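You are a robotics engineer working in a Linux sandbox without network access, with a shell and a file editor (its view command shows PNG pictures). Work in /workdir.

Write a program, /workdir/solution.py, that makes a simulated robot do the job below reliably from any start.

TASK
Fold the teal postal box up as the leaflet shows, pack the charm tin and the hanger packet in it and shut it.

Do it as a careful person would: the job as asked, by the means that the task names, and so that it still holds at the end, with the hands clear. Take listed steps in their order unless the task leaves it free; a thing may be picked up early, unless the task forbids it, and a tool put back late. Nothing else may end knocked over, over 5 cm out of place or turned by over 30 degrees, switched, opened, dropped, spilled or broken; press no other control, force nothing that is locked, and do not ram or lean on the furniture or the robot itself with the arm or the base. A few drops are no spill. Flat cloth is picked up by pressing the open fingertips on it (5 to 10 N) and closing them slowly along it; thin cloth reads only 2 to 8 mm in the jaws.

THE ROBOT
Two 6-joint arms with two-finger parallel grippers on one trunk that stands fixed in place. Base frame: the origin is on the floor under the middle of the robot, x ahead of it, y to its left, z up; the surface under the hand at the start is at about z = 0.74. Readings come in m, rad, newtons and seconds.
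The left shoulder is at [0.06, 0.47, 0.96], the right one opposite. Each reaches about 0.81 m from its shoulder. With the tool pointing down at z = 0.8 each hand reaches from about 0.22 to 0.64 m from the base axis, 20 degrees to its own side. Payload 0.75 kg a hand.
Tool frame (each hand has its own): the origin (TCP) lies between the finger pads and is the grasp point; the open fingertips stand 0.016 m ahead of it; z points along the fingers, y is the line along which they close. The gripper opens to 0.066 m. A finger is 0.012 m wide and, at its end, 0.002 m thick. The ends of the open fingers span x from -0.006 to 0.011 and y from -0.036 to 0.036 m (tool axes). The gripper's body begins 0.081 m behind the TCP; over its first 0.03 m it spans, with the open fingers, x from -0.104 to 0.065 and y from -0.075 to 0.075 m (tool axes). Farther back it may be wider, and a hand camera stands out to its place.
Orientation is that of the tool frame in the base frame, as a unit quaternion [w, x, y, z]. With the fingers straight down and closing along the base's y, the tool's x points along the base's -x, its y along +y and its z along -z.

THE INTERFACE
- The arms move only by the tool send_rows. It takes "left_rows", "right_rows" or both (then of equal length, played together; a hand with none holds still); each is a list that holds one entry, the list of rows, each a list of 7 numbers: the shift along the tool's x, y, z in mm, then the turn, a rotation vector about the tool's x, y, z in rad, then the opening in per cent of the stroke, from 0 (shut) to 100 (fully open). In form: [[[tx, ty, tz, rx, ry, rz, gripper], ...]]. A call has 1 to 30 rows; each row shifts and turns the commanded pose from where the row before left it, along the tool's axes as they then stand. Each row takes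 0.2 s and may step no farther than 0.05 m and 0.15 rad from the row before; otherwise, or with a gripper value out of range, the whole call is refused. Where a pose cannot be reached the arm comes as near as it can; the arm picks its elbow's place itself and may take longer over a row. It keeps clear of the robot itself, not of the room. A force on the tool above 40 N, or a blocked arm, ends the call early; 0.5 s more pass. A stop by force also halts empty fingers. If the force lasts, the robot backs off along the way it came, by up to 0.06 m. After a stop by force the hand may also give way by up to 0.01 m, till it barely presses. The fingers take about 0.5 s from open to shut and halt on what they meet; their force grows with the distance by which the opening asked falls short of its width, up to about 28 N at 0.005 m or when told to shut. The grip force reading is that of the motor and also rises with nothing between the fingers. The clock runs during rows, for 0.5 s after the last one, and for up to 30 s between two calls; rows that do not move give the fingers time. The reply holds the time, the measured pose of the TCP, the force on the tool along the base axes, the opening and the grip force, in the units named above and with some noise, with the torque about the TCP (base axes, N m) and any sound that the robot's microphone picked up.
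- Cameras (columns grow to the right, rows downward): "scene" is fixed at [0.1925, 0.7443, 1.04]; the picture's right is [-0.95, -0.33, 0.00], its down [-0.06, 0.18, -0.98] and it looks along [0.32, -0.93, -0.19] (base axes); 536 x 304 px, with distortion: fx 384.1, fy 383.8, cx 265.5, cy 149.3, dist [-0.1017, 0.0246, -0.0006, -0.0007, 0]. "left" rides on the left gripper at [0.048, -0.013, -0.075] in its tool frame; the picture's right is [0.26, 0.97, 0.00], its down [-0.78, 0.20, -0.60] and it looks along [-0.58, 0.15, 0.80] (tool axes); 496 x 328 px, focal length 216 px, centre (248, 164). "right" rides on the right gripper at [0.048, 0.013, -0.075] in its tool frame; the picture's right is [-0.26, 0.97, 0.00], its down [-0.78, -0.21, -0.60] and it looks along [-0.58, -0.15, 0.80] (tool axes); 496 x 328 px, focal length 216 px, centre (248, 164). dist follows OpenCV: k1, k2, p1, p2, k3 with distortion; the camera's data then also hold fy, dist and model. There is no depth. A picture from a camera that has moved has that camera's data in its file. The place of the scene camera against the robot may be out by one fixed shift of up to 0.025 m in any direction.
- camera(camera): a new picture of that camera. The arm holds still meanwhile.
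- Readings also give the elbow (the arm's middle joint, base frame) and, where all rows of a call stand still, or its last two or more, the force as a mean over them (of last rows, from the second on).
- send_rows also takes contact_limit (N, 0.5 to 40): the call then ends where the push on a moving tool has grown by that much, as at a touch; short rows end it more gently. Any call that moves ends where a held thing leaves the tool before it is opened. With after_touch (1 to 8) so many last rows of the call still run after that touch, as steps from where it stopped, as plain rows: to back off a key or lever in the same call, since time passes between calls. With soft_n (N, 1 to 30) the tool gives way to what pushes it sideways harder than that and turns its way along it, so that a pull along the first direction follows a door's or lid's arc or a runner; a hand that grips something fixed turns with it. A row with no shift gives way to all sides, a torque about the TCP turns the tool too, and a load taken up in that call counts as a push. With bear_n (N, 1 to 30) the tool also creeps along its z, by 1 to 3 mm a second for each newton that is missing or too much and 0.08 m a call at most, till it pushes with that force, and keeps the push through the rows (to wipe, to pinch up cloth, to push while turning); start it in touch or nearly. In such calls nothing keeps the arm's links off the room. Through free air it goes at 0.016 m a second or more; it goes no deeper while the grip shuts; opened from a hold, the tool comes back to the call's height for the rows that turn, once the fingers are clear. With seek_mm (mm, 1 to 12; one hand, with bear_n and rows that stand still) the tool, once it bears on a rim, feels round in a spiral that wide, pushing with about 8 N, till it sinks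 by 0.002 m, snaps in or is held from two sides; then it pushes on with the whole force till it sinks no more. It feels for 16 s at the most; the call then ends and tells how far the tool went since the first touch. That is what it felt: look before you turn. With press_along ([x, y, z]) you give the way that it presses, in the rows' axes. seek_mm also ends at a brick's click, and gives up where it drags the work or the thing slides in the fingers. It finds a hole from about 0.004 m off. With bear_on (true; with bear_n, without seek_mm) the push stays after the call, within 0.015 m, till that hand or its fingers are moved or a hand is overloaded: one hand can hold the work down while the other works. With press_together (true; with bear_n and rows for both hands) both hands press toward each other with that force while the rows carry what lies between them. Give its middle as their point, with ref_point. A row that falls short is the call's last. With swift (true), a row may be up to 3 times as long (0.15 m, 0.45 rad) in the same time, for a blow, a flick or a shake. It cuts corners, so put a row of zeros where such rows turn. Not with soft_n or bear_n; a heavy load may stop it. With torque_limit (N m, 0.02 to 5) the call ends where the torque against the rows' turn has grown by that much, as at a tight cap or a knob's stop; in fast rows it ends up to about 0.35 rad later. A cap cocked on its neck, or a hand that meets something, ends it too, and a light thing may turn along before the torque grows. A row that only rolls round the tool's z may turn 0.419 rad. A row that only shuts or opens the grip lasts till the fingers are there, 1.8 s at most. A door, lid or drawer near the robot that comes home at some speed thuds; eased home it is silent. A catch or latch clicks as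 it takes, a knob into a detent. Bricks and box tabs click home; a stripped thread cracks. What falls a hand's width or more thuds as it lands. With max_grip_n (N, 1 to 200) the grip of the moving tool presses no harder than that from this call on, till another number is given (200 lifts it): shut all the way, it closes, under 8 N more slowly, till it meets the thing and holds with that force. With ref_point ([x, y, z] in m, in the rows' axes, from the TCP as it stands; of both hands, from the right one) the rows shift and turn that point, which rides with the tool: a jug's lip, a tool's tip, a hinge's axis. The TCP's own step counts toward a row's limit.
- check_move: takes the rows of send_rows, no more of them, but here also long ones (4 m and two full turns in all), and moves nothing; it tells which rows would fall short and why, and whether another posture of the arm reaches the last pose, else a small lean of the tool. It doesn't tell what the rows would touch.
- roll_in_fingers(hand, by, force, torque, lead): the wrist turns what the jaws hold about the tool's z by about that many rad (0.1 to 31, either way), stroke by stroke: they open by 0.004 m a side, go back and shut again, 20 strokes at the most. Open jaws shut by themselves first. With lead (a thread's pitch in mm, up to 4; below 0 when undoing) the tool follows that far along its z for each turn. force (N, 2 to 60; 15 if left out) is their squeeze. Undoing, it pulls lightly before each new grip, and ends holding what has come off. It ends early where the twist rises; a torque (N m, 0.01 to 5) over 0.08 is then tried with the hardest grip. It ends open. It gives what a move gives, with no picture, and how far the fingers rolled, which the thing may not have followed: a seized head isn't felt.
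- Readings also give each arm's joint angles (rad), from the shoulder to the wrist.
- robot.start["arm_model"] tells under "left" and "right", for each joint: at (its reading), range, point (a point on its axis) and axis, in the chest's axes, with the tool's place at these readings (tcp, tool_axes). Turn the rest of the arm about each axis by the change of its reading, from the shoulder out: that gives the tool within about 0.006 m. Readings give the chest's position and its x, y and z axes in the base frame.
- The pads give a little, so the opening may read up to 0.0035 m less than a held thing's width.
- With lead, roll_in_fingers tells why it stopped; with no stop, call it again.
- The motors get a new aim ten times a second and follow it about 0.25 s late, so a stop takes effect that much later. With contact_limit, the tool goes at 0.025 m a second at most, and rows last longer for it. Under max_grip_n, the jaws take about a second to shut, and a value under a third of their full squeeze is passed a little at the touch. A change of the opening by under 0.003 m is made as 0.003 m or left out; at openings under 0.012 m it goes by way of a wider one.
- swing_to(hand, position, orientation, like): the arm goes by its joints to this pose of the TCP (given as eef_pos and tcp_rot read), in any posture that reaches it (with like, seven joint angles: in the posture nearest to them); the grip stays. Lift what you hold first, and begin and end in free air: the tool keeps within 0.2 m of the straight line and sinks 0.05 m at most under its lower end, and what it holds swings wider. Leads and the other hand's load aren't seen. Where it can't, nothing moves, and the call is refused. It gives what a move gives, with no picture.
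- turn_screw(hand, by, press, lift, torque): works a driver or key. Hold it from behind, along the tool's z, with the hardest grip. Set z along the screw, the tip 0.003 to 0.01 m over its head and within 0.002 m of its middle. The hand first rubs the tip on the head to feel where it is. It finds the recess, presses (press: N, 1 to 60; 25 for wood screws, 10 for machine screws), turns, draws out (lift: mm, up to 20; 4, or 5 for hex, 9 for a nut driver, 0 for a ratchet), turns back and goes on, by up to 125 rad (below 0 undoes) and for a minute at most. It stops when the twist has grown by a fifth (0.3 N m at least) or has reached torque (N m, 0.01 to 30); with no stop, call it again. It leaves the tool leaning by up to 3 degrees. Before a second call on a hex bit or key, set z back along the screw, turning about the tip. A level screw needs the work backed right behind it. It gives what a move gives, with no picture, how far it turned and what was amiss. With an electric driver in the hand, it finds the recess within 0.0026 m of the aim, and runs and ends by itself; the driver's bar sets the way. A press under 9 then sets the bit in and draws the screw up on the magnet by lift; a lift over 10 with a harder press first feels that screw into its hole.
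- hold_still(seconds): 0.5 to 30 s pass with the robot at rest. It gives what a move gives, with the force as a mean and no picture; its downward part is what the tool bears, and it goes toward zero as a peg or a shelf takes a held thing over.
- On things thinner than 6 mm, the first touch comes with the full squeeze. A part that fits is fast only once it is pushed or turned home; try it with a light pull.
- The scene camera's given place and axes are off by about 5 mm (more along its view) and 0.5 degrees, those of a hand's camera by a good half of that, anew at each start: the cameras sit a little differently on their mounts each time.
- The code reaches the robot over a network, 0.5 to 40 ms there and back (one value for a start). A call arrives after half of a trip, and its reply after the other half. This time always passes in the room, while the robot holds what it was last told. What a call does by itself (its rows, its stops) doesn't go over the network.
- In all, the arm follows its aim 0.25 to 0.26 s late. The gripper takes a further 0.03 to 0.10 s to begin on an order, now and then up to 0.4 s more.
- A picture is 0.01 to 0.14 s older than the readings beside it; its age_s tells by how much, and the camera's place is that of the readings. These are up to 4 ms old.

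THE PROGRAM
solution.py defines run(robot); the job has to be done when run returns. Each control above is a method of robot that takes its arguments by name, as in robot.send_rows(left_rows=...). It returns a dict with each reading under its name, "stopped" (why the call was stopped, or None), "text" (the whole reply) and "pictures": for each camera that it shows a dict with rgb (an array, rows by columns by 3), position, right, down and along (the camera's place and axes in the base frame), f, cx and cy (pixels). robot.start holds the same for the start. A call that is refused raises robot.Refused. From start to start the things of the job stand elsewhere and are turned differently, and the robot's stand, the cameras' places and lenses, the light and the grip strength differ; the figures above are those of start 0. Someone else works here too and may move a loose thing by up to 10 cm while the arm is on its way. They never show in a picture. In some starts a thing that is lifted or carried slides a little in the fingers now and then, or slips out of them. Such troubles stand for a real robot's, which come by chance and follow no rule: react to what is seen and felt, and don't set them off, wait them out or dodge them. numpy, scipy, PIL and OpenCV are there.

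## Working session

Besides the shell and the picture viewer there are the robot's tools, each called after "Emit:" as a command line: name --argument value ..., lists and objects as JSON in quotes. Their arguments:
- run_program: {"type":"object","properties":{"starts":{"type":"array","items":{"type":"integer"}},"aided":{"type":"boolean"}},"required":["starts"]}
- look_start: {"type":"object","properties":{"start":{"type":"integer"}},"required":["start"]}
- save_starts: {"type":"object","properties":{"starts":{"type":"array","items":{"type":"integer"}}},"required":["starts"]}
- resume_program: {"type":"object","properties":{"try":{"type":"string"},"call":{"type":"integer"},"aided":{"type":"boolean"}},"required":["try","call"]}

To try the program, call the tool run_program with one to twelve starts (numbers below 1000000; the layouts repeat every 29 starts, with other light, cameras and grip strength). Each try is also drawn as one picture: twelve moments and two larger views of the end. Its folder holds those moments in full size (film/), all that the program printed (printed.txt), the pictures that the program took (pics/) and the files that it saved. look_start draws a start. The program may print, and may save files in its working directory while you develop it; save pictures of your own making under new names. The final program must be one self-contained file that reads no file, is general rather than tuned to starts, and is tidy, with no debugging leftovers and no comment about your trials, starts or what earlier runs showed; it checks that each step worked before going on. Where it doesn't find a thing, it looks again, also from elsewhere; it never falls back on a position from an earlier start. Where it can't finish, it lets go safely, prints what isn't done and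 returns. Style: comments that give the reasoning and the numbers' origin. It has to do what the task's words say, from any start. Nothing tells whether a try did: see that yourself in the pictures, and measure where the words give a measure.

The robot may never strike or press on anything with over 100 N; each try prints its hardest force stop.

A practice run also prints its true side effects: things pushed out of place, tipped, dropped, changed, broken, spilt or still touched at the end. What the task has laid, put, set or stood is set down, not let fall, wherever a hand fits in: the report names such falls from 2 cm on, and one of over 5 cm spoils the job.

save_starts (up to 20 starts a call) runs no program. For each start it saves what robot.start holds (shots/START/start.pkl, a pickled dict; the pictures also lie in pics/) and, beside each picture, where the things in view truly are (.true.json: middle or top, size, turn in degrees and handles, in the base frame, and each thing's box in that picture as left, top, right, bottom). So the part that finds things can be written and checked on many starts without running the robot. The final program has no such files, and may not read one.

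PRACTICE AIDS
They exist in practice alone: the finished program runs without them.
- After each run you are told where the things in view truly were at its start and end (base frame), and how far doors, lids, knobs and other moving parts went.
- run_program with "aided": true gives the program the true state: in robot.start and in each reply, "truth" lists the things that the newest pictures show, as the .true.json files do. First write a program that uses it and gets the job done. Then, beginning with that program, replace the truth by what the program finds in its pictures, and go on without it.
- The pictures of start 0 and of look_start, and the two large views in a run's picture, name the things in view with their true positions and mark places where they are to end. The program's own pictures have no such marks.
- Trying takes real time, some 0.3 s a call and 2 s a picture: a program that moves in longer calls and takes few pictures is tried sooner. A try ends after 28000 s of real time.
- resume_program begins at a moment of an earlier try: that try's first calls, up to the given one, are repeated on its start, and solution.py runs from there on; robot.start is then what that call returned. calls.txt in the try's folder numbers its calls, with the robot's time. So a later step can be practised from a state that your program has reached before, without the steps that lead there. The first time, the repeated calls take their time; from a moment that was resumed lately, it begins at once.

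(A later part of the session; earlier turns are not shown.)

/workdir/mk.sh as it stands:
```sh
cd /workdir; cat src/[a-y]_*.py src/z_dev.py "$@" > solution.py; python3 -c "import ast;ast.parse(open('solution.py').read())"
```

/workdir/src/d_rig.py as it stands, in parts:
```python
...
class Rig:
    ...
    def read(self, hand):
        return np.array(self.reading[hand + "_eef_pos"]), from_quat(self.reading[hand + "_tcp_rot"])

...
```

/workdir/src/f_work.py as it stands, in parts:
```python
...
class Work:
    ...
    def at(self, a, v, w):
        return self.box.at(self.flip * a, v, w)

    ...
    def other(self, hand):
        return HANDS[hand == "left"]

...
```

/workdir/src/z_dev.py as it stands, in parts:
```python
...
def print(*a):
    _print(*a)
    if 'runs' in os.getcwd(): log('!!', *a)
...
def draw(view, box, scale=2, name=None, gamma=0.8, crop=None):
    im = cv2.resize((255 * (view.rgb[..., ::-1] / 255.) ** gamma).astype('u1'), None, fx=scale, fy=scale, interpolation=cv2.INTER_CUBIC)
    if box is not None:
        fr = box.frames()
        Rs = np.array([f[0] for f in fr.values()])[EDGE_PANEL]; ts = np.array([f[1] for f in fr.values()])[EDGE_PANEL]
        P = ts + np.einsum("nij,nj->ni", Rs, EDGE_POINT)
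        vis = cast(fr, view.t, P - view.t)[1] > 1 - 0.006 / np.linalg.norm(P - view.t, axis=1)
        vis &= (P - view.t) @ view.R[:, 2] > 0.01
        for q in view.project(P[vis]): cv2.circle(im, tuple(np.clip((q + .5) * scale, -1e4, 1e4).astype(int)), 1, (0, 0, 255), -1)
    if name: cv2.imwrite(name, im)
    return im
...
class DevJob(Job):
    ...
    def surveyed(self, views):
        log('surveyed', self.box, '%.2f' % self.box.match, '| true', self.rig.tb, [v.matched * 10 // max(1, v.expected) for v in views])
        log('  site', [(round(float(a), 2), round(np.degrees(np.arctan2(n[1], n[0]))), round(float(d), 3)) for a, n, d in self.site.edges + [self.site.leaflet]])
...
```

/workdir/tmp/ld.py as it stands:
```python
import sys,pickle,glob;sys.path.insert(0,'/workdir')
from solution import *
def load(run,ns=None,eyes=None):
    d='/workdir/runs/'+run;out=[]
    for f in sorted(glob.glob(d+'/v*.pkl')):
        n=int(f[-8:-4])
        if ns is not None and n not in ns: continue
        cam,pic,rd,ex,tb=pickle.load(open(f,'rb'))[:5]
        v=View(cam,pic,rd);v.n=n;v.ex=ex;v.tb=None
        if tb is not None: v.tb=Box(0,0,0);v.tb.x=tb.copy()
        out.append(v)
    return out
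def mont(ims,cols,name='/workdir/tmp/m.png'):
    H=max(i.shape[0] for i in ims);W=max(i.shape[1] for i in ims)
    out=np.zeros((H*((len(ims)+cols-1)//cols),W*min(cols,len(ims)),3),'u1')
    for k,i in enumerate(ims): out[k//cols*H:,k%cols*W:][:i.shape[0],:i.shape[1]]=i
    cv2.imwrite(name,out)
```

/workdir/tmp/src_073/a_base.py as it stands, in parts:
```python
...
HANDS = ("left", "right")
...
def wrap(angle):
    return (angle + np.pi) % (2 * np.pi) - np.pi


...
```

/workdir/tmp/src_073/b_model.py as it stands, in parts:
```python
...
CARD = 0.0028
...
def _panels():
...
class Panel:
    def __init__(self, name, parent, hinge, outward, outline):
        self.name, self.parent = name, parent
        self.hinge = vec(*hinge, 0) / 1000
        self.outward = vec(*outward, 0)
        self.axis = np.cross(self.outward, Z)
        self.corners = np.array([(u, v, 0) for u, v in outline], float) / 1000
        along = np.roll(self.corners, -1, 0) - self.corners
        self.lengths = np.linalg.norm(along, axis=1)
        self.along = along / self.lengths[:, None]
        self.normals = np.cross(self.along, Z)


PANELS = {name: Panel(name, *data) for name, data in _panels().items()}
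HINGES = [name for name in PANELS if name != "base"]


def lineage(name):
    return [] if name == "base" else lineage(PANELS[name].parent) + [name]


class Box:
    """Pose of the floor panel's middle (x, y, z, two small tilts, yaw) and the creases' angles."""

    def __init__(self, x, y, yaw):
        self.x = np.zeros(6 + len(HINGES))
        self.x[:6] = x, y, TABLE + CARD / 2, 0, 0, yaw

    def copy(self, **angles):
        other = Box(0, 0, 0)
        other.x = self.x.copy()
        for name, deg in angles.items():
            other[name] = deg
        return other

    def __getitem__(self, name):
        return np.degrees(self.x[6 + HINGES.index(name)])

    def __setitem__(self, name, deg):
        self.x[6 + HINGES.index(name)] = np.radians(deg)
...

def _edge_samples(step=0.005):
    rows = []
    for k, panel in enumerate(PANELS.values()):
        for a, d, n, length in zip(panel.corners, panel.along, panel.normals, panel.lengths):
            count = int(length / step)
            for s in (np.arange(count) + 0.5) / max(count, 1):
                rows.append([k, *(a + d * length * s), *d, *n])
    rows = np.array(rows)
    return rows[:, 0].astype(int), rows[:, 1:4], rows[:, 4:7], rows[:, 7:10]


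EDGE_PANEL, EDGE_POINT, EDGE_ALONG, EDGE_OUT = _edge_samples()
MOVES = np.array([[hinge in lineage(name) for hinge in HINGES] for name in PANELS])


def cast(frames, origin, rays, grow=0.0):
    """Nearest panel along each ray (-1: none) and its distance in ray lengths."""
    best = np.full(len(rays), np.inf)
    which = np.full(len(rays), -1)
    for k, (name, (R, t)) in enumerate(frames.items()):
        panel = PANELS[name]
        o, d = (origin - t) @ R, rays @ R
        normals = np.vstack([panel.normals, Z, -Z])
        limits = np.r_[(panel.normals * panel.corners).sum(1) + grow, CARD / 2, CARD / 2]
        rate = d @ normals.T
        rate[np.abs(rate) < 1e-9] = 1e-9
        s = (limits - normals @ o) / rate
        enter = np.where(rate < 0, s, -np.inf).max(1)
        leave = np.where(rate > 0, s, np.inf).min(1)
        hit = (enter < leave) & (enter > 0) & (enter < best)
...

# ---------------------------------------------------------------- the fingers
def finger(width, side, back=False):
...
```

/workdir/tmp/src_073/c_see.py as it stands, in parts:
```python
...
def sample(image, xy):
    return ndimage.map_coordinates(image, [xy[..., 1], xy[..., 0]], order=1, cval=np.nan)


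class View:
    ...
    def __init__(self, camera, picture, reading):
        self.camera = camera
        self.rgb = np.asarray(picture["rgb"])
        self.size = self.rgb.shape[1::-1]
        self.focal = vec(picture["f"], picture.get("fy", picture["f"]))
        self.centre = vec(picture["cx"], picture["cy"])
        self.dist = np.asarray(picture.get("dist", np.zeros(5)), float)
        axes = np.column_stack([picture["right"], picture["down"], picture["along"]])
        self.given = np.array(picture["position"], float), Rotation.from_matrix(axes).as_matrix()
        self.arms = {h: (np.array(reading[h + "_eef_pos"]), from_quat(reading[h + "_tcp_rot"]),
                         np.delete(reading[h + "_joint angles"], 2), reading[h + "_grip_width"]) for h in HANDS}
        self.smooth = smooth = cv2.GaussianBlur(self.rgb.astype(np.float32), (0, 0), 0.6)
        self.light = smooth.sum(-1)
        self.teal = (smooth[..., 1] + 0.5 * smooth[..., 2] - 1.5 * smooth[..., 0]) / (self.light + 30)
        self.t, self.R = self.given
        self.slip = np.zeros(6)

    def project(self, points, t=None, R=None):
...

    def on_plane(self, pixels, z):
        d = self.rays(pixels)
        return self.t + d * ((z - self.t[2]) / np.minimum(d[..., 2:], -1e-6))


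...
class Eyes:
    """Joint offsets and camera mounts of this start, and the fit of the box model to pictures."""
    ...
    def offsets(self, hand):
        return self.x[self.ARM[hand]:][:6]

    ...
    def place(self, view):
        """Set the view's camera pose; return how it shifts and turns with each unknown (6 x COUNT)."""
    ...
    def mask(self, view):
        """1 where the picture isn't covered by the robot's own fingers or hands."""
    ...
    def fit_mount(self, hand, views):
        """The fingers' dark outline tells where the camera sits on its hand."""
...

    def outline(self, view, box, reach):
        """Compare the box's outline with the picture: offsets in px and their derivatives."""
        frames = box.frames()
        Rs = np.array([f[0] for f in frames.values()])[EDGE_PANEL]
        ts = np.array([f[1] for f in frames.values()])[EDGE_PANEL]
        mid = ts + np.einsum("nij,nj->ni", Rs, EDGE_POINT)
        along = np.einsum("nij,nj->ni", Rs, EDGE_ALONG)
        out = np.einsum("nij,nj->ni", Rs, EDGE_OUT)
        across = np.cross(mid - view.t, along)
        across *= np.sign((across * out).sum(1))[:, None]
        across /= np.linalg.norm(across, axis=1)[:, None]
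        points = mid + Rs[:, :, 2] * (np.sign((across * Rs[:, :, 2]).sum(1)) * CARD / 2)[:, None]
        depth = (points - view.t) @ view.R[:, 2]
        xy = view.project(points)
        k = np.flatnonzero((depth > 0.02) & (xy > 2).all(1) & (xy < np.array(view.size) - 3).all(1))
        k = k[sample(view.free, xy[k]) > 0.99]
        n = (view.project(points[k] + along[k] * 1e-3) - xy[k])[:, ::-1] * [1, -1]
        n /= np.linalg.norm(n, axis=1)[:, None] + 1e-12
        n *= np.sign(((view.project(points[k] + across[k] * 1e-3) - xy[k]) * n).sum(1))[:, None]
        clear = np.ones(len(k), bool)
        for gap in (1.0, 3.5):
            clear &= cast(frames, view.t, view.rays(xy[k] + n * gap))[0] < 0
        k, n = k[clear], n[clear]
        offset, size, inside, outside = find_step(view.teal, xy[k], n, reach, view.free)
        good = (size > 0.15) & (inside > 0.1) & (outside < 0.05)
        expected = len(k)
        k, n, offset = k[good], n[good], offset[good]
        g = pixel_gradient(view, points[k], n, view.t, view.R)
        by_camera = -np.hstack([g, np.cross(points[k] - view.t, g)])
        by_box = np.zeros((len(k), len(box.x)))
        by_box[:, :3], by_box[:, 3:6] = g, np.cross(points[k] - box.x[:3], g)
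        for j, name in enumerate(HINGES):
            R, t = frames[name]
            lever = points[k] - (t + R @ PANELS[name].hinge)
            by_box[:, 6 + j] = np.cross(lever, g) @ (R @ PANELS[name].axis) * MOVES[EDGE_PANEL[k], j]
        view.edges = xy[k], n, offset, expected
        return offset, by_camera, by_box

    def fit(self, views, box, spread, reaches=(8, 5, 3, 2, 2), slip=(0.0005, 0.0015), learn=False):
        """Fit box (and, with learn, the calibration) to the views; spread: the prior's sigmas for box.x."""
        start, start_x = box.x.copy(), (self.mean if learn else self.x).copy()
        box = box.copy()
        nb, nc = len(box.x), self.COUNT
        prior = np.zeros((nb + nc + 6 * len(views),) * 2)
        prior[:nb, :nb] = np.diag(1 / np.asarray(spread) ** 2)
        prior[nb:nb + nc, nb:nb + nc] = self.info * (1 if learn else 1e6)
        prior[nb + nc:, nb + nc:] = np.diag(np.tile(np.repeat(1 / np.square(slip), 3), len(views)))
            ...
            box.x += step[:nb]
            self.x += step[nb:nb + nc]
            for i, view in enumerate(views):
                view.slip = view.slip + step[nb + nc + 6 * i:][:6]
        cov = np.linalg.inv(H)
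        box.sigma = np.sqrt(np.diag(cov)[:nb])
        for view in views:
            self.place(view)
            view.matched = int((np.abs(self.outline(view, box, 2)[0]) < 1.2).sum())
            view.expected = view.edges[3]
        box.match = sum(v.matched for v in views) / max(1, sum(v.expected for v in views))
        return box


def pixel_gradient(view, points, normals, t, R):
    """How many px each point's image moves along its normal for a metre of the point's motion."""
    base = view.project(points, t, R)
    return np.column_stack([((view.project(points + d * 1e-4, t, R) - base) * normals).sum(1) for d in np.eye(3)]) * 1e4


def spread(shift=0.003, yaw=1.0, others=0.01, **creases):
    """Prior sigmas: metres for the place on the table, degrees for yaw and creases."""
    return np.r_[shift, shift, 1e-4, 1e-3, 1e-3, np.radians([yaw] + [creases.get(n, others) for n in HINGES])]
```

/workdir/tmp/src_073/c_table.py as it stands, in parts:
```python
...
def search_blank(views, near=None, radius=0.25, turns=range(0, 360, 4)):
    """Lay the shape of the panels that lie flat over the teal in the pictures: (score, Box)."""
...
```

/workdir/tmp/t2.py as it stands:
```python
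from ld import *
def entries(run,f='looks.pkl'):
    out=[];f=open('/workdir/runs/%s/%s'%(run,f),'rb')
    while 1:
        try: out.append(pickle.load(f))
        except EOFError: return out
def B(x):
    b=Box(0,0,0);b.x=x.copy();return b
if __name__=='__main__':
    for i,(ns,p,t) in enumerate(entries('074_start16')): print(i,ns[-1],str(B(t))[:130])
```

```bash
cd /workdir; cat src/g_fold.py
```

```text
# ---------------------------------------------------------------- folding
class Arc:
    """Poses of the open gripper whose outer finger follows a panel round its crease."""

    def __init__(self, box, name, edge, side, width, lean_along, camera):
        R, t = box.frames()[PANELS[name].parent]
        self.centre, self.out = t + R @ PANELS[name].hinge, R @ PANELS[name].outward
        self.along = np.cross(self.out, Z) * np.sign(np.cross(self.out, Z) @ side)
        self.edge, self.width, self.floor = edge, width, 0.0
        self.upright = rot(np.cross(Z, self.along), lean_along) @ frame(-Z, x=self.along * camera)

    def radial(self, angle):
        return self.out * np.cos(np.radians(angle)) + Z * np.sin(np.radians(angle))

    def pose(self, angle, radius, lean, along=0.0):
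        """The pad's end at this place round the crease, its lowest corner level with the panel's underside."""
        R = rot(np.cross(Z, self.out), lean) @ self.upright
        end = finger(self.width, np.sign(R[:, 1] @ self.out))[:4] @ R.T
        lead = end.mean(0)
        lead = lead + self.out * ((end - lead) @ self.out).min() + Z * (end - lead)[:, 2].min()
        point = self.centre + self.along * along + self.radial(angle) * radius + Z * (self.floor - CARD / 2)
        return point - lead, R


class Folding(Work):
    def touch_down(self, hand, arc, lean, along):
        """Set the finger on the table just outside the panel's edge and note how high the table feels."""
        rig = self.rig
        arc.floor = 0.004
        rig.move({hand: arc.pose(0, arc.edge + 0.008, lean, along)}, 0.012)
        rig.settle(hand, tries=1)
        arc.floor, rig.arms[hand].push = 0.0, -Z * 9
        rig.move({hand: arc.pose(0, arc.edge + 0.008, lean, along)}, 0.002)
        arc.floor = rig.error(hand)[2]

    def lift(self, hand, arc, radius, leans, along, angles, preload):
        """Raise a panel by its edge, which the finger's pad presses toward the crease."""
        rig = self.rig
        rig.bear({hand: rig.arms[hand].push * Z - arc.out * preload, self.other(hand): -Z * 24 + arc.out * preload / 2})
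        along += rig.error(hand) @ arc.along
        self.note("loaded", [hand])
        angles = np.linspace(*angles, int(np.radians(angles[1] - angles[0]) * radius / 0.003) + 2)
        rig.play({hand: [arc.pose(a, radius, lean, along) for a, lean in zip(angles, np.linspace(*leans, len(angles)))]},
                 pushes={hand: [arc.radial(a + 90) * 3 - arc.radial(a) * preload for a in angles]})
        self.note("lifted", [hand])
        if rig.error(hand) @ arc.out < -0.015:
            raise Setback("the finger has slipped off the card's edge")

    def get_under(self, hand, arc, lean, along, depth, hold):
        """The lid's hand presses the raised lid flat, which rocks the rest of the blank off the table. The finger
        slides under the panel's edge, and the lid's hand goes over to hold the floor down."""
        rig, holder = self.rig, self.lid_hand
        rock = tip_pose(self.at(0, 140, 2.8), hold[1])
        self.approach({hand: arc.pose(0, arc.edge + 0.008, lean, along), holder: rock}, {hand: arc.width, holder: 0.0})
        arc.floor = 0.003
        rig.move({hand: arc.pose(0, arc.edge + 0.008, lean, along)}, 0.012)
        self.hold(holder, rock, 14)
        self.note("rocked")
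        rig.move({hand: arc.pose(0, arc.edge - depth, lean, along)}, 0.003)
        rig.settle(hand, tries=1)
        self.note("under", [hand])
        rig.bear({holder: np.zeros(3)})
        rig.move({holder: (rock[0] + Z * 0.021, rock[1])}, 0.002)
        rig.move({holder: [(rock[0] + Z * 0.04, rock[1]), (hold[0] + Z * 0.04, hold[1])]})
        self.note("let go", [hand])
        rig.move({holder: (hold[0] + Z * 0.02, hold[1])})
        rig.settle(holder, tries=1)
        rig.move({holder: (hold[0] - Z * 0.001, hold[1])}, 0.003)
        self.note("down")
        rig.bear({holder: -Z * 20})
        arc.floor = 0.0
        self.note("held")

    def fold_side(self, tag, top=160):
        rig, name, hand, holder = self.rig, "side" + tag, self.front_hand, self.lid_hand
        a, first, ears = (1 if tag == self.far else -1), self.box[name], ["fear" + tag, "bear" + tag]
        marks = (0, 0.047, 24), (90, 0.032, 20), (top, 0.032, 20)

        def arc_of(option):
            return Arc(self.box, name, 0.039, self.own(hand), 0.06, *option)

        def stages(option):
            return [(arc_of(option).pose(*mark, 0.015), self.box.copy(**{name: mark[0]}), 0.06) for mark in marks]

        option = self.choose(product((30, 38, 22) if tag == self.far else (14, 7), (1, -1)),
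                             lambda o: self.clearance(hand, stages(o), self.flat_panels() + [name] + ears), 0.005)
        arc = arc_of(option)
        hold = self.plan_hold(holder, [(10 * a, 30), (0, 42)], stages(option))
        if first < 25:
            self.get_under(hand, arc, 24, 0.015, 0.009, hold)
            self.lift(hand, arc, 0.031, (24, 20), 0.015, (5, 36), 6)
        else:
            entry = arc.pose(first - 25, 0.045, 20, 0.015)
            self.approach({hand: entry, holder: hold}, {hand: arc.width, holder: 0.0})
            self.hold(holder, hold, 22)
            rig.move({hand: entry}, 0.012)
        angles = np.linspace(45 if first < 25 else first - 15, top, 16)
        rig.play({hand: [arc.pose(t, 0.032, 20, 0.015) for t in angles]},
                 pushes={hand: [arc.radial(t + 90) * 4 for t in angles]})
        for _ in range(3):
            short = -rig.error(hand) @ arc.radial(top + 80)
            self.note("short", [hand])
            if short < 0.002:
                break
            rig.bear({hand: arc.radial(top + 80) * (np.linalg.norm(rig.arms[hand].push) + 3)})
        rig.call("hold_still", seconds=10)
        self.note("over", [hand])
        rig.bear({hand: np.zeros(3), holder: -Z * 10})
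        rig.move({hand: [arc.pose(135, 0.038, 20, 0.015), arc.pose(105, 0.055, 20, 0.015)]}, 0.008)
        self.box = self.box.copy(**{name: 0.59 * top}, **dict.fromkeys(ears, -40))
        self.withdraw(*HANDS)

    def fold_ear(self, end, tag, top=152):
        rig, name, side = self.rig, end + tag, "side" + tag
        hand = self.front_hand if end == "fear" else self.lid_hand
        holder, a, v = self.other(hand), (1 if tag == self.far else -1), (1 if end == "bear" else -1)
        first = self.box[name]

        def stage(camera, angle, wall=None):
            wall = np.interp(angle, (first, 30), (self.box[side], 88)) if wall is None else wall
            box = self.box.copy(**{name: angle, side: wall})
            R = frame(-Z, x=camera * box.copy(**{name: max(angle, 0)}).frames()[name][0] @ PANELS[name].outward)
            return tip_pose(box.on(name, self.flip * a * 96, v * 88), R), box, 0.0

        camera = self.choose((1, -1), lambda c: self.clearance(
            hand, [stage(c, t) for t in np.linspace(first, top, 6)], [name, side]), 0.02)
        start = stage(camera, first)
        path = [stage(camera, t) for t in np.linspace(max(first, 0), top, 21)]
        hold = self.plan_hold(holder, [(0, -72 * v), (0, -40 * v)], [start] + path[::4])
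        self.approach({hand: start[0], holder: hold}, {hand: 0.04, holder: 0.0})
        self.hold(holder, hold, 16)
        rig.move({hand: start[0]}, 0.012)
        rig.settle(hand, tries=2)
        if first < 0:
            rig.play({hand: [stage(camera, t)[0] for t in np.linspace(first, 0, 8)]}, {hand: np.linspace(0.03, 0.012, 8)})
        rig.grip(hand, 0.0, max_grip_n=12)
        self.note("pinch %.1f" % (rig.width(hand) * 1e3), [hand])
        n = len(path) // 3
        for part in (path[:n], path[n:2 * n], path[2 * n:]):
            rig.play({hand: [pose for pose, _, _ in part]}, pushes={hand: [box.frames()[name][0][:, 2] * 3 for _, box, _ in part]})
            self.note("ear", [hand])
        rig.call("hold_still", seconds=6)
        rig.arms[hand].push = np.zeros(3)
        rig.play({hand: [stage(camera, t, 90)[0] for t in np.linspace(top, 90, 10)]})
        self.note("back", [hand])
        rig.grip(hand, 0.016)
        self.box[name] = self.box[side] = 90
        self.withdraw(*HANDS)

    def raise_front(self):
        rig, hand, holder = self.rig, self.front_hand, self.lid_hand

        def arc_of(option):
            return Arc(self.box, "front", 0.0828, X, 0.04, *option)

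        def stages(option):
            return [(arc_of(option).pose(t, r, 35), self.box.copy(front=min(t, 90)), 0.04)
                    for t, r in ((0, 0.09), (60, 0.07), (100, 0.07))]

        option = self.choose(product((0, 12, -12), (-1, 1)),
                             lambda o: self.clearance(hand, stages(o), ["base", "front", "top", "inner"]), 0.005)
        arc = arc_of(option)
        hold = self.plan_hold(holder, [(0, 30), (0, 40)], stages(option))
        self.get_under(hand, arc, 35, 0.0, 0.012, hold)
        angles = np.linspace(5, 100, 26)
        rig.play({hand: [arc.pose(t, 0.07, np.interp(t, (0, 35), (35, 28))) for t in angles]},
                 pushes={hand: [arc.radial(t + 90) * 3 for t in angles]})
        self.note("front", [hand])
        rig.call("hold_still", seconds=6)
        rig.arms[hand].push = np.zeros(3)
        rig.move({hand: [arc.pose(75, 0.075, 28), arc.pose(50, 0.09, 28), arc.pose(50, 0.125, 28)]}, 0.012)
        self.box = self.box.copy(front=51, top=10, inner=2)
        self.withdraw(*HANDS)

    def straddle(self, front, top, inner):
        """Pose, box and opening that put the inner finger on the inner wall and the outer one clear behind the front wall."""
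        box = self.box.copy(front=front, top=top, inner=inner)
        R = self.stance(0, -np.interp(front + top + inner, (200, 250), (25, 10)), (-1, 0))
        side = self.lower_finger(R)[0]
        tip = tip_of(touching(box, "inner", (0, -130), R, 0.0, (side,)))
        for width in np.linspace(np.interp(tip[2] - TABLE, (0.012, 0.04), (0.016, 0.04)), STROKE, 26):
            pose = tip_pose(tip, R, width, side)
            if gap_to_box(pose[0] + finger_skin(width, (-side,), 0.002) @ R.T, box, ("base",)) > 0.005:
                break
        return pose, box, width

    def roll_over(self):
        """Roll wall top and inner wall over the ears. At the first go the wall top closes to 98 degrees, and the tabs
        wedge on the floor. Eased off and pushed again, the softened inner crease gives sooner and the tabs slide."""
        rig, hand, holder = self.rig, self.front_hand, self.lid_hand
        front, top, inner = (self.box[name] for name in ("front", "top", "inner"))

        def path(*marks):
            marks = np.array(marks, float)
            return [self.straddle(*(a + (b - a) * s)) for a, b in zip(marks, marks[1:]) for s in (0.33, 0.67, 1)]

        def push(stages, force, most):
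            poses, boxes, widths = zip(*stages)
            rig.follow(hand, poses, widths, [box.frames()["inner"][0][:, 2] * [1, 1, 0.5] for box in boxes], force, most)

        eased, wedged, upright = (75, 75, 43), (88, 96, 62), (88, 78, 92)
        if top < 25:
            marks = (front - 12, top, inner), (88, top + 2, inner), (90, 40, 10), (89, 80, 12), (88, 97, 25), wedged
        else:
            marks = (front - 5, top - 8, inner - 8), (front + 6, top + 5, inner + 3), eased
        first, again = path(*marks), path(eased, (83, 82, 52), (88, 89, 68), upright)
        hold = self.plan_hold(holder, [(0, 32), (0, 42)], (first + again)[::-3])
        (p, R), _, width = self.straddle(*marks[0])
        self.approach({hand: (p + Z * 0.04, R), holder: hold}, {hand: width, holder: 0.0})
        self.hold(holder, hold, 22)
        rig.move({hand: (p, R)}, 0.012)
        rig.settle(hand, tries=2)
        push(first, 1, 8)
        for go in range(3):
            if go or top < 25:
                rig.call("hold_still", seconds=4)
                rig.arms[hand].push = np.zeros(3)
                poses, _, widths = zip(*path(wedged, (83, 82, 52), eased))
                rig.play({hand: list(poses)}, {hand: widths})
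                self.note("eased", [hand])
            push(again, 1, 14)
            self.note("driven", [hand])
            if rig.error(hand) @ self.dir(0, 1) < 0.003:
                break
        self.press_tabs()

    def press_tabs(self):
        """Pinch the inner wall to the front wall. Tilting the hand then lowers the inner finger alone, which takes the
        inner wall down with it till its two tabs click into their slots."""
        rig, hand = self.rig, self.front_hand
        tip, rig.clicks = self.at(0, -50.9, 13), 0

        def pinch(lean, force, grip, width=0.0):
            rig.arms[hand].push = -Z * force
            rig.squeeze(hand, tip_pose(tip, self.stance(0, lean, (-1, 0))), width, max_grip_n=grip)
            self.note("tabs%d %d w%.1f" % (rig.clicks, lean, rig.width(hand) * 1e3), [hand])

        pinch(-9, 0, 20)
        self.withdraw(self.lid_hand)
        for grip, force in ((16, 10), (16, 16), (22, 16), (28, 22)):
            if rig.clicks < 2:
                for lean in (-5, 0, 4, 8, 11):
                    pinch(lean, force if lean >= 0 else 3, grip)
            if rig.width(hand) > 0.017:
                raise Setback("the inner wall doesn't come up to the front wall")
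        rig.call("hold_still", seconds=4)
        pinch(0, 0, 200, 0.03 if rig.clicks else STROKE)
        self.box["front"], self.box["top"], self.box["inner"] = (90, 82, 98) if rig.clicks else (53, 55, 58)
        self.withdraw(*HANDS)

    def set_lid(self):
        """Lift the lid once by the flap's end: its crease keeps some 10 degrees, so that fingers fit under it."""
        rig, hand, holder = self.rig, self.lid_hand, self.front_hand

        def arc_of(option):
            return Arc(self.box, "back", 0.167, X, 0.04, *option)

        def stages(option):
            return [(arc_of(option).pose(t, 0.17, 5 + t / 5), self.box.copy(back=t), 0.04) for t in (0, 32)]

        option = self.choose(product((0, 12, -12), (-1, 1)), lambda o: self.clearance(hand, stages(o), self.flat_panels()), 0.005)
        arc = arc_of(option)
        hold = self.plan_hold(holder, [(0, 10), (0, 25)], stages(option))
        self.approach({hand: arc.pose(0, 0.175, 5), holder: hold}, {hand: arc.width, holder: 0.0})
        self.hold(holder, hold, 20)
        self.touch_down(hand, arc, 5, 0.0)
        rig.arms[hand].push = -Z * 8 - arc.out * 10
        rig.move({hand: arc.pose(0, arc.edge, 5)}, 0.002)
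        self.lift(hand, arc, arc.edge, (5, 12), 0.0, (0, 32), 12)
        rig.call("hold_still", seconds=3)
        rig.bear({hand: np.zeros(3), holder: -Z * 18})
        rig.move({hand: [arc.pose(32, arc.edge + 0.012, 5), arc.pose(16, arc.edge + 0.014, 5)]}, 0.012)
        self.box["lid"] = 10
        self.withdraw(*HANDS)

    def rocked(self):
        """The box with its lid pressed flat on the table: the tray, light as it is, rocks up by the creases' set."""
        box = self.box.copy()
        box.x[3:5] = -box.dir(1, 0, 0)[:2] * np.radians(box["lid"] + box["back"])
        box.x[:3] += self.box.copy(lid=0, back=0).on("lid", 0, 93.1) - box.on("lid", 0, 93.1)
        return box

    def fold_leaf(self, name, top=172):
        """Fold a wing or the flap over onto the lid, which the other hand presses flat on the table."""
        rig, hand, holder = self.rig, self.lid_hand, self.front_hand
        u = np.sign(PANELS[name].outward[0])
        flat = self.rocked()

        def stage(option, angle):
            outward, camera = option
            if name == "flap":
                point = self.flip * 28, np.interp(angle, (20, 60), (214, 216))
                lean, width = np.interp(angle, (30, 120), (55, 35)), np.interp(angle, (30, 80, 135, top), (0.06, 0.03, 0.03, 0.01))
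            else:
                point = u * np.interp(angle, (30, 80, 130, 160), (99, 95, 95, 97)), 158
                lean, width = np.interp(angle, (40, 110), (57, 42)), np.interp(angle, (40, 120), (STROKE, 0.0))
            swing = rot(Z, -u * np.interp(angle, (50, 120), (outward, 0)))
            R = swing @ self.stance(0, lean, (camera, 0))
            box = flat.copy(**{name: angle})
            return touching(box, name, point, R, width, self.lower_finger(R)), box, width

        first = 24
        option = self.choose(product((20, 12, 5, 0), (-1, 1)), lambda o: self.clearance(
            hand, [stage(o, t) for t in np.linspace(first, top, 6)], ["lid", name]), 0.003)
        path = [stage(option, t) for t in np.linspace(first, top, 21)]
        places = [(-28, 150), (-28, 142)] if name == "flap" else [(self.flip * u * 5, 120), (self.flip * u * -8, 120)]
        hold = self.plan_hold(holder, places, path[::4], ("lid",))
        (under, R), _, width = path[0]
        under[2] = TABLE + lowest(R, width) + 0.001
        behind = under - unit(R[:, 2] * [1, 1, 0]) * 0.02
        self.approach({hand: (behind, R), holder: hold}, {hand: width, holder: 0.0})
        rig.move({hand: (behind + Z * 0.004, R)}, 0.012)
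        rig.settle(hand, tries=2)
        rig.move({hand: (under, R)}, 0.004)
        self.note("under", [hand])
        rig.move({holder: (hold[0] + Z * 0.016, hold[1])})
        self.hold(holder, hold, 27)
        self.note("held")
        poses, boxes, widths = zip(*path)
        rig.follow(hand, poses, widths, [box.frames()[name][0][:, 2] for box in boxes], 8 if name == "flap" else 6)
        self.note("leaf")
        rig.call("hold_still", seconds=8)
        rig.arms[hand].push = np.zeros(3)
        poses, _, widths = zip(*(stage(option, t) for t in np.linspace(top, 80, 8)))
        rig.play({hand: list(poses)}, {hand: widths})
        self.box[name] = 0.58 * top
        self.release(holder, 0.02)
        self.withdraw(*HANDS)

    def raise_back(self, top=50):
        rig, hand, holder = self.rig, self.lid_hand, self.front_hand

        def stage(camera, angle):
            box = self.box.copy(back=angle, lid=np.interp(angle, (0, 6, 12, 25), (self.box["lid"], 21, 30, 38)))
            R = self.stance(0, np.interp(angle, (12, 45), (55, 38)), (camera, 0))
            width = np.interp(angle, (0, 45), (STROKE, 0.055))
            return touching(box, "lid", (0, np.interp(angle, (0, 20), (176, 168))), R, width, self.lower_finger(R)), box, width

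        angles = np.r_[0, 3, 6, 9, np.linspace(12, top, 8)]
        camera = self.choose((-1, 1), lambda c: self.clearance(hand, [stage(c, t) for t in angles[::2]], ("lid", "flap")))
        path = [stage(camera, t) for t in angles]
        hold = self.plan_hold(holder, [(0, 5), (0, -5)], path[::3] + path[-1:])
        (under, R), _, width = path[0]
        under[2] = TABLE + lowest(R, width) + 0.001
        behind = under + self.dir(0, 1) * 0.025
        self.approach({hand: (behind, R), holder: hold}, {hand: width, holder: 0.0})
        self.hold(holder, hold, 18)
        rig.move({hand: (behind + Z * 0.004, R)}, 0.012)
        rig.settle(hand, tries=2)
        rig.move({hand: (under, R)}, 0.004)
        poses, boxes, widths = zip(*path)
        rig.follow(hand, poses, widths, [box.frames()["lid"][0][:, 2] for box in boxes], 2)
        rig.call("hold_still", seconds=6)
        rig.arms[hand].push = np.zeros(3)
        p, R = poses[-1]
        rig.move({hand: (p + self.dir(0, 1) * 0.11, R)}, 0.012)
        self.box["back"], self.box["lid"] = 21, 22
        self.withdraw(*HANDS)

    def shut(self):
        rig, hand, holder = self.rig, self.lid_hand, self.front_hand
        first = self.box["back"] + self.box["lid"]

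        def stage(camera, total, flap=self.box["flap"]):
            back = np.interp(total, (first, 130), (self.box["back"], 90))
            box = self.box.copy(back=back, lid=total - back, flap=flap)
            R = self.stance(0, np.interp(total, (70, 110, 160), (58, 46, 30)), (camera, 0))
            return touching(box, "lid", (0, 150), R, 0.0, (-1, 1)), box, 0.0

        def push(totals, force):
            poses, boxes, widths = zip(*(stage(camera, t) for t in totals))
            rig.follow(hand, poses, widths, [box.frames()["lid"][0][:, 2] for box in boxes], force)

        totals = np.linspace(first, 145, 17)
        camera = self.choose((-1, 1), lambda c: self.clearance(hand, [stage(c, t) for t in np.linspace(first, 180, 7)], ("lid", "flap")))
        path = [stage(camera, t) for t in totals]
        others = cKDTree(np.vstack([hand_points(pose, 0.0) for pose, _, _ in path[::3]]))

        def nest(option):
            return tip_pose(self.at(0, -54.5, 38), self.stance(0, -option[0], (option[1], 0)))

        hold = nest(self.choose(product((45, 50), (-1, 1)), lambda o: self.clearance(
            holder, [(nest(o), box, 0.011) for _, box, _ in path[::4]], ("front", "top", "inner"), others)))
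        R = hold[1]
        start = path[0][0]
        behind = start[0] + self.dir(0, 1) * 0.07, start[1]
        self.approach({hand: behind, holder: hold}, {hand: 0.0, holder: 0.011})
        rig.move({hand: behind, holder: (hold[0] + Z * 0.012, R)}, 0.012)
        rig.settle(holder)
        rig.move({holder: (hold[0] - Z * 0.003, R)}, 0.003)
        rig.bear({holder: -Z * 16})
        rig.bear({holder: -Z * 18 + self.dir(0, 1) * 4})
        self.note("nest")
        rig.move({hand: start}, 0.012)
        push(totals, 2)
        self.note("half")

        def horn(v, w, lean):
            R = self.stance(0, -lean, (np.sign(hold[1][:, 0] @ self.dir(1, 0)), 0))
            return tip_pose(self.at(0, v, w), R, 0.03, *self.lower_finger(R))

        def together(pose, total, force):
            lid, box, _ = stage(camera, total)
            rig.arms[holder].push = self.dir(0, 1) * force
            rig.arms[hand].push = box.frames()["lid"][0][:, 2] * 3 - self.dir(0, 1) * force / 2
            rig.move({holder: pose, hand: lid}, 0.003)
            self.note("tuck", [holder, hand])

        rig.bear({holder: np.zeros(3)})
        rig.move({holder: [(hold[0] - R[:, 2] * 0.015, R), horn(-64, 62, 28)]}, 0.008, widths={holder: 0.03})
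        rig.settle(holder, tries=2)
        self.note("over")
        together(horn(-52, 54, 27), 145, 1)
        together(horn(-39, 46, 26), 145, 4)
        together(horn(-39, 28, 36), 156, 4)
        push(np.linspace(158, 166, 3), 5)
        self.note("in", [holder, hand])
        rig.arms[holder].push = np.zeros(3)
        rig.arms[hand].push = -Z * 6 - self.dir(0, 1) * 2
        p, R = rig.arms[holder].aim
        rig.move({holder: (p - R[:, 2] * 0.035, R), hand: stage(camera, 171)[0]}, 0.005)
        self.note("off", [holder, hand])
        push(np.linspace(174, 181, 3), 5)
        self.note("down")
        rig.call("hold_still", seconds=3)
        self.box["back"], self.box["lid"], self.box["flap"] = 87, 93, 86
        self.release(hand, 0.02)
        self.withdraw(*HANDS)
```

```bash
cd /workdir; cp -r src tmp/src_083; python3 - <<'E'
import re
p='src/b_model.py'; s=open(p).read()
s=s.replace('''        self.normals = np.cross(self.along, Z)


PANELS = {name: Panel(name, *data) for name, data in _panels().items()}
HINGES = [name for name in PANELS if name != "base"]
''','''        self.normals = np.cross(self.along, Z)
        self.planes = np.vstack([self.normals, Z, -Z])
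        self.limits = np.r_[(self.normals * self.corners).sum(1), CARD / 2, CARD / 2]

    def covers(self, points):
        return (points @ self.planes[:-2].T <= self.limits[:-2]).all(-1)

    def strike(self, R, t, origin, rays):
        """How near each ray meets the panel (1 / ray lengths; 0 or less: not at all), and whether on teal."""
        normals = self.planes @ R.T
        gaps = self.limits - normals @ (origin - t) + 1e-9
        if gaps.min() > 0:
            return np.zeros(rays.shape[1:]), np.zeros(rays.shape[1:], bool)
        nearness = np.tensordot((normals / gaps[:, None]).astype(rays.dtype), rays, 1)
        entry = nearness[gaps < 0].min(0)
        return entry * (entry > nearness[gaps > 0].max(0)), ~(nearness[(gaps < 0) & self.cut] == entry).any(0)


def _mark_cut_faces(panels):
    """An edge is a crease where another panel lies beyond its middle; elsewhere it shows the brown cut card."""
    for panel in panels.values():
        beyond = panel.corners + panel.along * panel.lengths[:, None] / 2 + panel.normals * 0.0005
        panel.cut = np.r_[~np.any([other.covers(beyond) for other in panels.values()], 0), False, False]
    return panels


PANELS = _mark_cut_faces({name: Panel(name, *data) for name, data in _panels().items()})
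HINGES = [name for name in PANELS if name != "base"]
''')
a=s.index('def _edge_samples'); b=s.index('# ---------------------------------------------------------------- the fingers')
s=s[:a]+'''def _edge_samples(step=0.005):
    rows = []
    for k, panel in enumerate(PANELS.values()):
        for a, d, n, length in zip(panel.corners, panel.along, panel.normals, panel.lengths):
            count = int(length / step)
            for s in (np.arange(count) + 0.5) / max(count, 1):
                u, v, _ = point = a + d * length * s
                jut = 0 if v > -0.1369 else 0.002 if 0.025 < abs(u) < 0.059 else -0.001
                rows.append([k, *point, *d, *(n * jut)])
    rows = np.array(rows)
    return rows[:, 0].astype(int), rows[:, 1:4], rows[:, 4:7], rows[:, 7:10]


EDGE_PANEL, EDGE_POINT, EDGE_ALONG, EDGE_JUT = _edge_samples()
MOVES = np.array([[hinge in lineage(name) for hinge in HINGES] for name in PANELS])


def cast(frames, origin, rays):
    """How near each ray meets the box, and whether on teal."""
    rays = np.ascontiguousarray(np.moveaxis(rays, -1, 0), np.float32)
    nearest, teal = np.zeros(rays.shape[1:]), np.zeros(rays.shape[1:], bool)
    for name, (R, t) in frames.items():
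        near, face = PANELS[name].strike(R, t, origin, rays)
        teal = np.where(near > nearest, face, teal)
        nearest = np.maximum(near, nearest)
    return nearest, teal


'''+s[b:]
open(p,'w').write(s)

p='src/c_see.py'; s=open(p).read()
a=s.index('    def outline(self, view, box, reach):'); b=s.index('    def fit(self, views')
s=s[:a]+'''    def outline(self, view, box, reach):
        """Compare the box's edges with the picture: offsets in px and their derivatives. Across each edge the model
        gives a profile of teal and not teal (a step, or a brown rim on teal), which is slid along the picture's."""
        frames = box.frames()
        Rs, ts = (np.array([f[i] for f in frames.values()])[EDGE_PANEL] for i in (0, 1))
        points, along, jut = (np.einsum("nij,nj->ni", Rs, local) for local in (EDGE_POINT, EDGE_ALONG, EDGE_JUT))
        points += ts
        xy = view.project(points)
        k = np.flatnonzero(((points - view.t) @ view.R[:, 2] > 0.02) & (sample(view.free, xy) > 0.99))
        sight = points[k] - view.t
        sight -= Rs[k, :, 2] * np.sign((sight * Rs[k, :, 2]).sum(1))[:, None] * CARD / 2
        k = k[cast(frames, view.t, sight)[0] < 1 + 0.003 / np.linalg.norm(sight, axis=1)]
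        n = (view.project(points[k] + along[k] * 1e-3) - xy[k])[:, ::-1] * [1, -1]
        n /= np.linalg.norm(n, axis=1)[:, None] + 1e-12

        def across(half):
            return xy[k, None] + n[:, None] * np.arange(-half, half + 0.1, 0.5)[:, None]

        model = ndimage.gaussian_filter1d(cast(frames, view.t, view.rays(across(4)))[1] * 1.0, 2.0, mode="nearest")
        keep = (np.ptp(model[:, 3:-3], axis=1) > 0.3) & (sample(view.free, across(6)[:, ::6]) > 0.99).all(1)
        k, n, model = k[keep], n[keep], model[keep]
        line = across(4.5 + reach)
        seen = sliding_window_view(np.where(sample(view.free, line) > 0.99, sample(view.teal, line), np.nan), 17, axis=1)
        shape = model - model.mean(1, keepdims=True)
        gain = np.nan_to_num(np.einsum("nij,nj->ni", seen, shape) / (shape ** 2).sum(1, keepdims=True))
        shifts = np.arange(-reach, reach + 0.1, 0.5)
        i, j = np.arange(len(k)), (gain[:, 1:-1] * (1 - 0.25 * np.abs(shifts) / reach)).argmax(1) + 1
        before, best, after = gain[i, j - 1], gain[i, j], gain[i, j + 1]
        offset = shifts[j - 1] + np.clip(0.25 * (after - before) / np.maximum(2 * best - before - after, 1e-6), -0.5, 0.5)
        level = seen[i, j].mean(1) - best * model.mean(1)
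        good = (best > 0.15) & (level < 0.1) & (level + best > 0.12) & (best * shape.std(1) > 0.7 * seen[i, j].std(1))
        g = pixel_gradient(view, points[k], n, view.t, view.R)
        offset -= (g * jut[k]).sum(1)
        view.edges = EDGE_PANEL[k], good & (np.abs(offset) < 1.2), xy[k] + n * offset[:, None]
        k, g = k[good], g[good]
        by_camera = -np.hstack([g, np.cross(points[k] - view.t, g)])
        by_box = np.zeros((len(k), len(box.x)))
        by_box[:, :3], by_box[:, 3:6] = g, np.cross(points[k] - box.x[:3], g)
        for j, name in enumerate(HINGES):
            R, t = frames[name]
            lever = points[k] - (t + R @ PANELS[name].hinge)
            by_box[:, 6 + j] = np.cross(lever, g) @ (R @ PANELS[name].axis) * MOVES[EDGE_PANEL[k], j]
        return offset[good], by_camera, by_box

'''+s[b:]
s=s.replace('''            view.matched = int((np.abs(self.outline(view, box, 2)[0]) < 1.2).sum())
            view.expected = view.edges[3]
        box.match = sum(v.matched for v in views) / max(1, sum(v.expected for v in views))
        return box
''','''            self.outline(view, box, 2)
        panels, matched = (np.concatenate([view.edges[i] for view in views]) for i in (0, 1))
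        box.match = matched.sum() / max(1, len(matched))
        box.matches = {name: matched[panels == k].sum() / max(6, (panels == k).sum()) for k, name in enumerate(PANELS)}
        return box
''')
s=s.replace('''    def on_plane(self, pixels, z):
        d = self.rays(pixels)
        return self.t + d * ((z - self.t[2]) / np.minimum(d[..., 2:], -1e-6))
''','''    def agreement(self, frames, stride=1):
        """Draw the box into the picture and add up, over the pixels that come out teal, how teal they are."""
        if stride not in self.grids:
            pixels = np.mgrid[:self.size[1]:stride, :self.size[0]:stride][::-1].transpose(1, 2, 0)
            vote = np.clip((self.teal - 0.11) / 0.1, -np.clip(self.light / 200, 0, 1), 1) * self.free
            self.grids[stride] = np.float32(self.rays(pixels) @ self.R).transpose(2, 0, 1).copy(), vote[::stride, ::stride]
        rays, vote = self.grids[stride]
        nearest, teal = np.zeros(vote.shape, np.float32), np.zeros(vote.shape, bool)
        for name, (R, t) in frames.items():
            xy = self.project(t + PANELS[name].corners @ R.T)
            low, high = (np.clip(end / stride, 0, 1000).astype(int) for end in (xy.min(0) - 4, xy.max(0) + 6))
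            part = np.s_[low[1]:high[1], low[0]:high[0]]
            near, face = PANELS[name].strike(self.R.T @ R, (t - self.t) @ self.R, 0, rays[:, part[0], part[1]])
            np.copyto(teal[part], face, where=near > nearest[part])
            np.maximum(nearest[part], near, out=nearest[part])
        return vote[teal].sum() * stride ** 2
''')
s=s.replace("        self.slip = np.zeros(6)\n","        self.slip, self.grids = np.zeros(6), {}\n")
open(p,'w').write(s)
p='src/z_dev.py'; s=open(p).read()
s=s.replace("vis = cast(fr, view.t, P - view.t)[1] > 1 - 0.006 / np.linalg.norm(P - view.t, axis=1)","vis = cast(fr, view.t, P - view.t)[0] < 1 + 0.006 / np.linalg.norm(P - view.t, axis=1)")
s=s.replace("[v.matched * 10 // max(1, v.expected) for v in views]","[int(v.edges[1].sum() * 10 // max(1, len(v.edges[1]))) for v in views]")
open(p,'w').write(s)
E
head -20 src/a_base.py; grep -n on_plane src/*.py
```

```text
from functools import lru_cache
from itertools import permutations, product

import numpy as np
import cv2
from scipy.spatial.transform import Rotation, Slerp
from scipy.optimize import least_squares
from scipy import ndimage
from scipy.spatial import cKDTree

X, Y, Z = np.eye(3)
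HANDS = ("left", "right")
SHOULDER = {"left": np.array([0.06, 0.47, 0.96]), "right": np.array([0.06, -0.47, 0.96])}
UPPER, FORE, HAND = 0.3058, 0.300, 0.1997
DOWN = np.diag([-1.0, 1.0, -1.0])


def vec(*a):
    return np.array(a, float)
```

```bash
cd /workdir; sed -i 's/^from scipy.spatial.transform import Rotation, Slerp/from numpy.lib.stride_tricks import sliding_window_view\nfrom scipy.spatial.transform import Rotation/; /^from scipy.optimize import least_squares/d' src/a_base.py; grep -n "Slerp\|least_squares\|permutations" src/*.py; cat > src/c_state.py <<'E'


# ---------------------------------------------------------------- reading the box's state from pictures
def agreement(views, box, stride=1):
    frames = box.frames()
    return sum(view.agreement(frames, stride) for view in views)


def shift_to_fit(views, box, steps):
    """Shift and turn the box on the table, by these steps in mm, for as long as it then covers more teal."""
    for step in steps:
        stride = 4 if step > 8 else 2
        best, turn = agreement(views, box, stride), step / 150
        for _ in range(6):
            options = []
            for du, dv, dyaw in np.vstack([np.eye(3), -np.eye(3)]):
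                options.append(box.copy())
                options[-1].x[:2] = box.at(du * step + dyaw * turn * 40, dv * step, 0)[:2]
                options[-1].x[5] += dyaw * turn
            scores = [agreement(views, option, stride) for option in options]
            if max(scores) <= best:
                break
            best, box = max(scores), options[np.argmax(scores)]
    return box


def swing_to_fit(views, box, name):
    """Try one crease at all its angles, also with the next panel of its chain keeping its direction."""
    angles = np.arange(-60 if "ear" in name else 0, 130, 5.0)
    options = [box.copy(**{name: angle}) for angle in angles]
    for child in ("top", "inner", "lid", "flap"):
        if PANELS[child].parent == name:
            both = box[name] + box[child]
            options += [box.copy(**{name: angle, child: both - angle}) for angle in angles if -5 < both - angle < 125]
    options.sort(key=lambda option: -agreement(views, option, 2))
    options = [option.copy(**{name: option[name] + d}) for option in options[:3] for d in (-1.7, 0, 1.7)]
    return max([box] + options, key=lambda option: agreement(views, option))


def read_box(eyes, views, before, expected):
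    """The box's state after a step that was to take it from before to expected, and may have ended anywhere."""
    def blend(place, share):
        box = place.copy()
        box.x[6:] = before.x[6:] + (expected.x[6:] - before.x[6:]) * share
        return box

    def refine(box):
        return eyes.fit(views, box, spread(0.005, 2, 4), (5, 3, 2, 2))

    box = max((blend(place, share) for place in (before, expected) for share in (0, 0.5, 1)), key=lambda b: agreement(views, b, 4))
    box = shift_to_fit(views, box, (32, 16, 8, 4))
    box = max((blend(box, share) for share in np.linspace(0, 1, 11)), key=lambda b: agreement(views, b, 2))
    box = refine(shift_to_fit(views, box, (4, 2)))
    doubtful = {name for name in HINGES if abs(box[name] - expected[name]) > 8}
    for _ in range(3):
        doubtful |= {name for name in HINGES if box.matches[name] < 0.5}
        swung = box
        for name in HINGES:
            if name in doubtful:
                swung = swing_to_fit(views, swung, name)
        if np.abs(swung.x - box.x).max() < 0.05:
            break
        box, doubtful = refine(swung), set()
    return box
E
sh mk.sh; cd tmp; cat > ev.py <<'E'
from t2 import *
import time,os
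def calibrate(run):
    f='/workdir/tmp/cal_%s.pkl'%run
    first=entries(run)[0][0][0]
    vs=load(run,range(first)); ov=vs[:9]; close=[v for v in vs[9:25]]
    eyes=Eyes()
    for h in HANDS: eyes.fit_mount(h,[v for v in ov if v.camera==h])
    for v in ov: eyes.mask(v)
    box=eyes.fit(ov,search_blank(ov)[1],spread(0.02,5),(25,18,12,8),(0.004,0.02),True)
    box=eyes.fit(ov,box,spread(0.02,5),learn=True); m1=box.match
    box=eyes.fit(ov+close,box,spread(0.02,5),(18,12,8,5,3,2,2),learn=True)
    print(run,'match %.2f %.2f'%(m1,box.match),(box.x[:2]-ov[0].tb.x[:2])*1e3,np.degrees(eyes.offsets('left')),np.degrees(eyes.offsets('right')),np.degrees(close[-1].ex[:6]*0+load(run,[first])[0].ex[:6]))
    return eyes,box
def evaluate(run,lo=0,hi=99,pick=None,eyes=None):
    E=entries(run)
    if eyes is None: eyes,box=calibrate(run)
    else: box=B(E[0][1])
    for i,(ns,p,t) in enumerate(E):
        if i>=hi: break
        if i<lo: box=B(t); continue
        p,t=B(p),B(t); vs=load(run,ns if pick is None else [ns[k] for k in pick])
        for v in vs: eyes.mask(v)
        t0=time.time(); box=read_box(eyes,vs,box,p)
        print(i,'%.1fs m%.2f'%(time.time()-t0,box.match),(box.x[:2]-t.x[:2])*1e3,'%.1f'%np.degrees(wrap(box.x[5]-t.x[5])),' '.join('%s %.0f/%.0f'%(n,box[n],t[n]) for n in HINGES if abs(box[n]-t[n])>3),'|',' '.join('%s:%.1f'%(n,m) for n,m in box.matches.items() if m<.5),flush=True)
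    return box,vs
if __name__=='__main__':
    evaluate(sys.argv[1],*map(int,sys.argv[2:]))
E
export OMP_NUM_THREADS=1 OPENBLAS_NUM_THREADS=1; python3 ev.py 074_start21
```

```text
src/a_base.py:2:from itertools import permutations, product
src/h_shift.py:44:        for pair in permutations(places, 2):
074_start21 match 0.95 0.93 [7.3 0.2] [ 0.9  0.2 -0.4 -1.6 -2.3 -1.3] [-1.6 -0.1 -0.2  3.1  0.5  4.9] [ 0.9  0.1 -0.4 -1.6 -2.3 -1.4]Traceback (most recent call last):
  File "/workdir/tmp/ev.py", line 28, in <module>
    evaluate(sys.argv[1],*map(int,sys.argv[2:]))
    ~~~~~~~~^^^^^^^^^^^^^^^^^^^^^^^^^^^^^^^^^^^^
  File "/workdir/tmp/ev.py", line 25, in evaluate
    print(i,'%.1fs m%.2f'%(time.time()-t0,box.match),(box.x[:2]-t.x[:2])*1e3,'%.1f'%np.degrees(wrap(box.x[5]-t.x[5])),' '.join('%s %.0f/%.0f'%(n,box[n],t[n]) for n in HINGES if abs(box[n]-t[n])>3),'|',' '.join('%s:%.1f'%(n,m) for n,m in box.matches.items() if m<.5),flush=True)
    ~~~~~^^^^^^^^^^^^^^^^^^^^^^^^^^^^^^^^^^^^^^^^^^^^^^^^^^^^^^^^^^^^^^^^^^^^^^^^^^^^^^^^^^^^^^^^^^^^^^^^^^^^^^^^^^^^^^^^^^^^^^^^^^^^^^^^^^^^^^^^^^^^^^^^^^^^^^^^^^^^^^^^^^^^^^^^^^^^^^^^^^^^^^^^^^^^^^^^^^^^^^^^^^^^^^^^^^^^^^^^^^^^^^^^^^^^^^^^^^^^^^^^^^^^^^^^^^^^^^^^^^^^^^^^^^^^
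TypeError: print() got an unexpected keyword argument 'flush'
```

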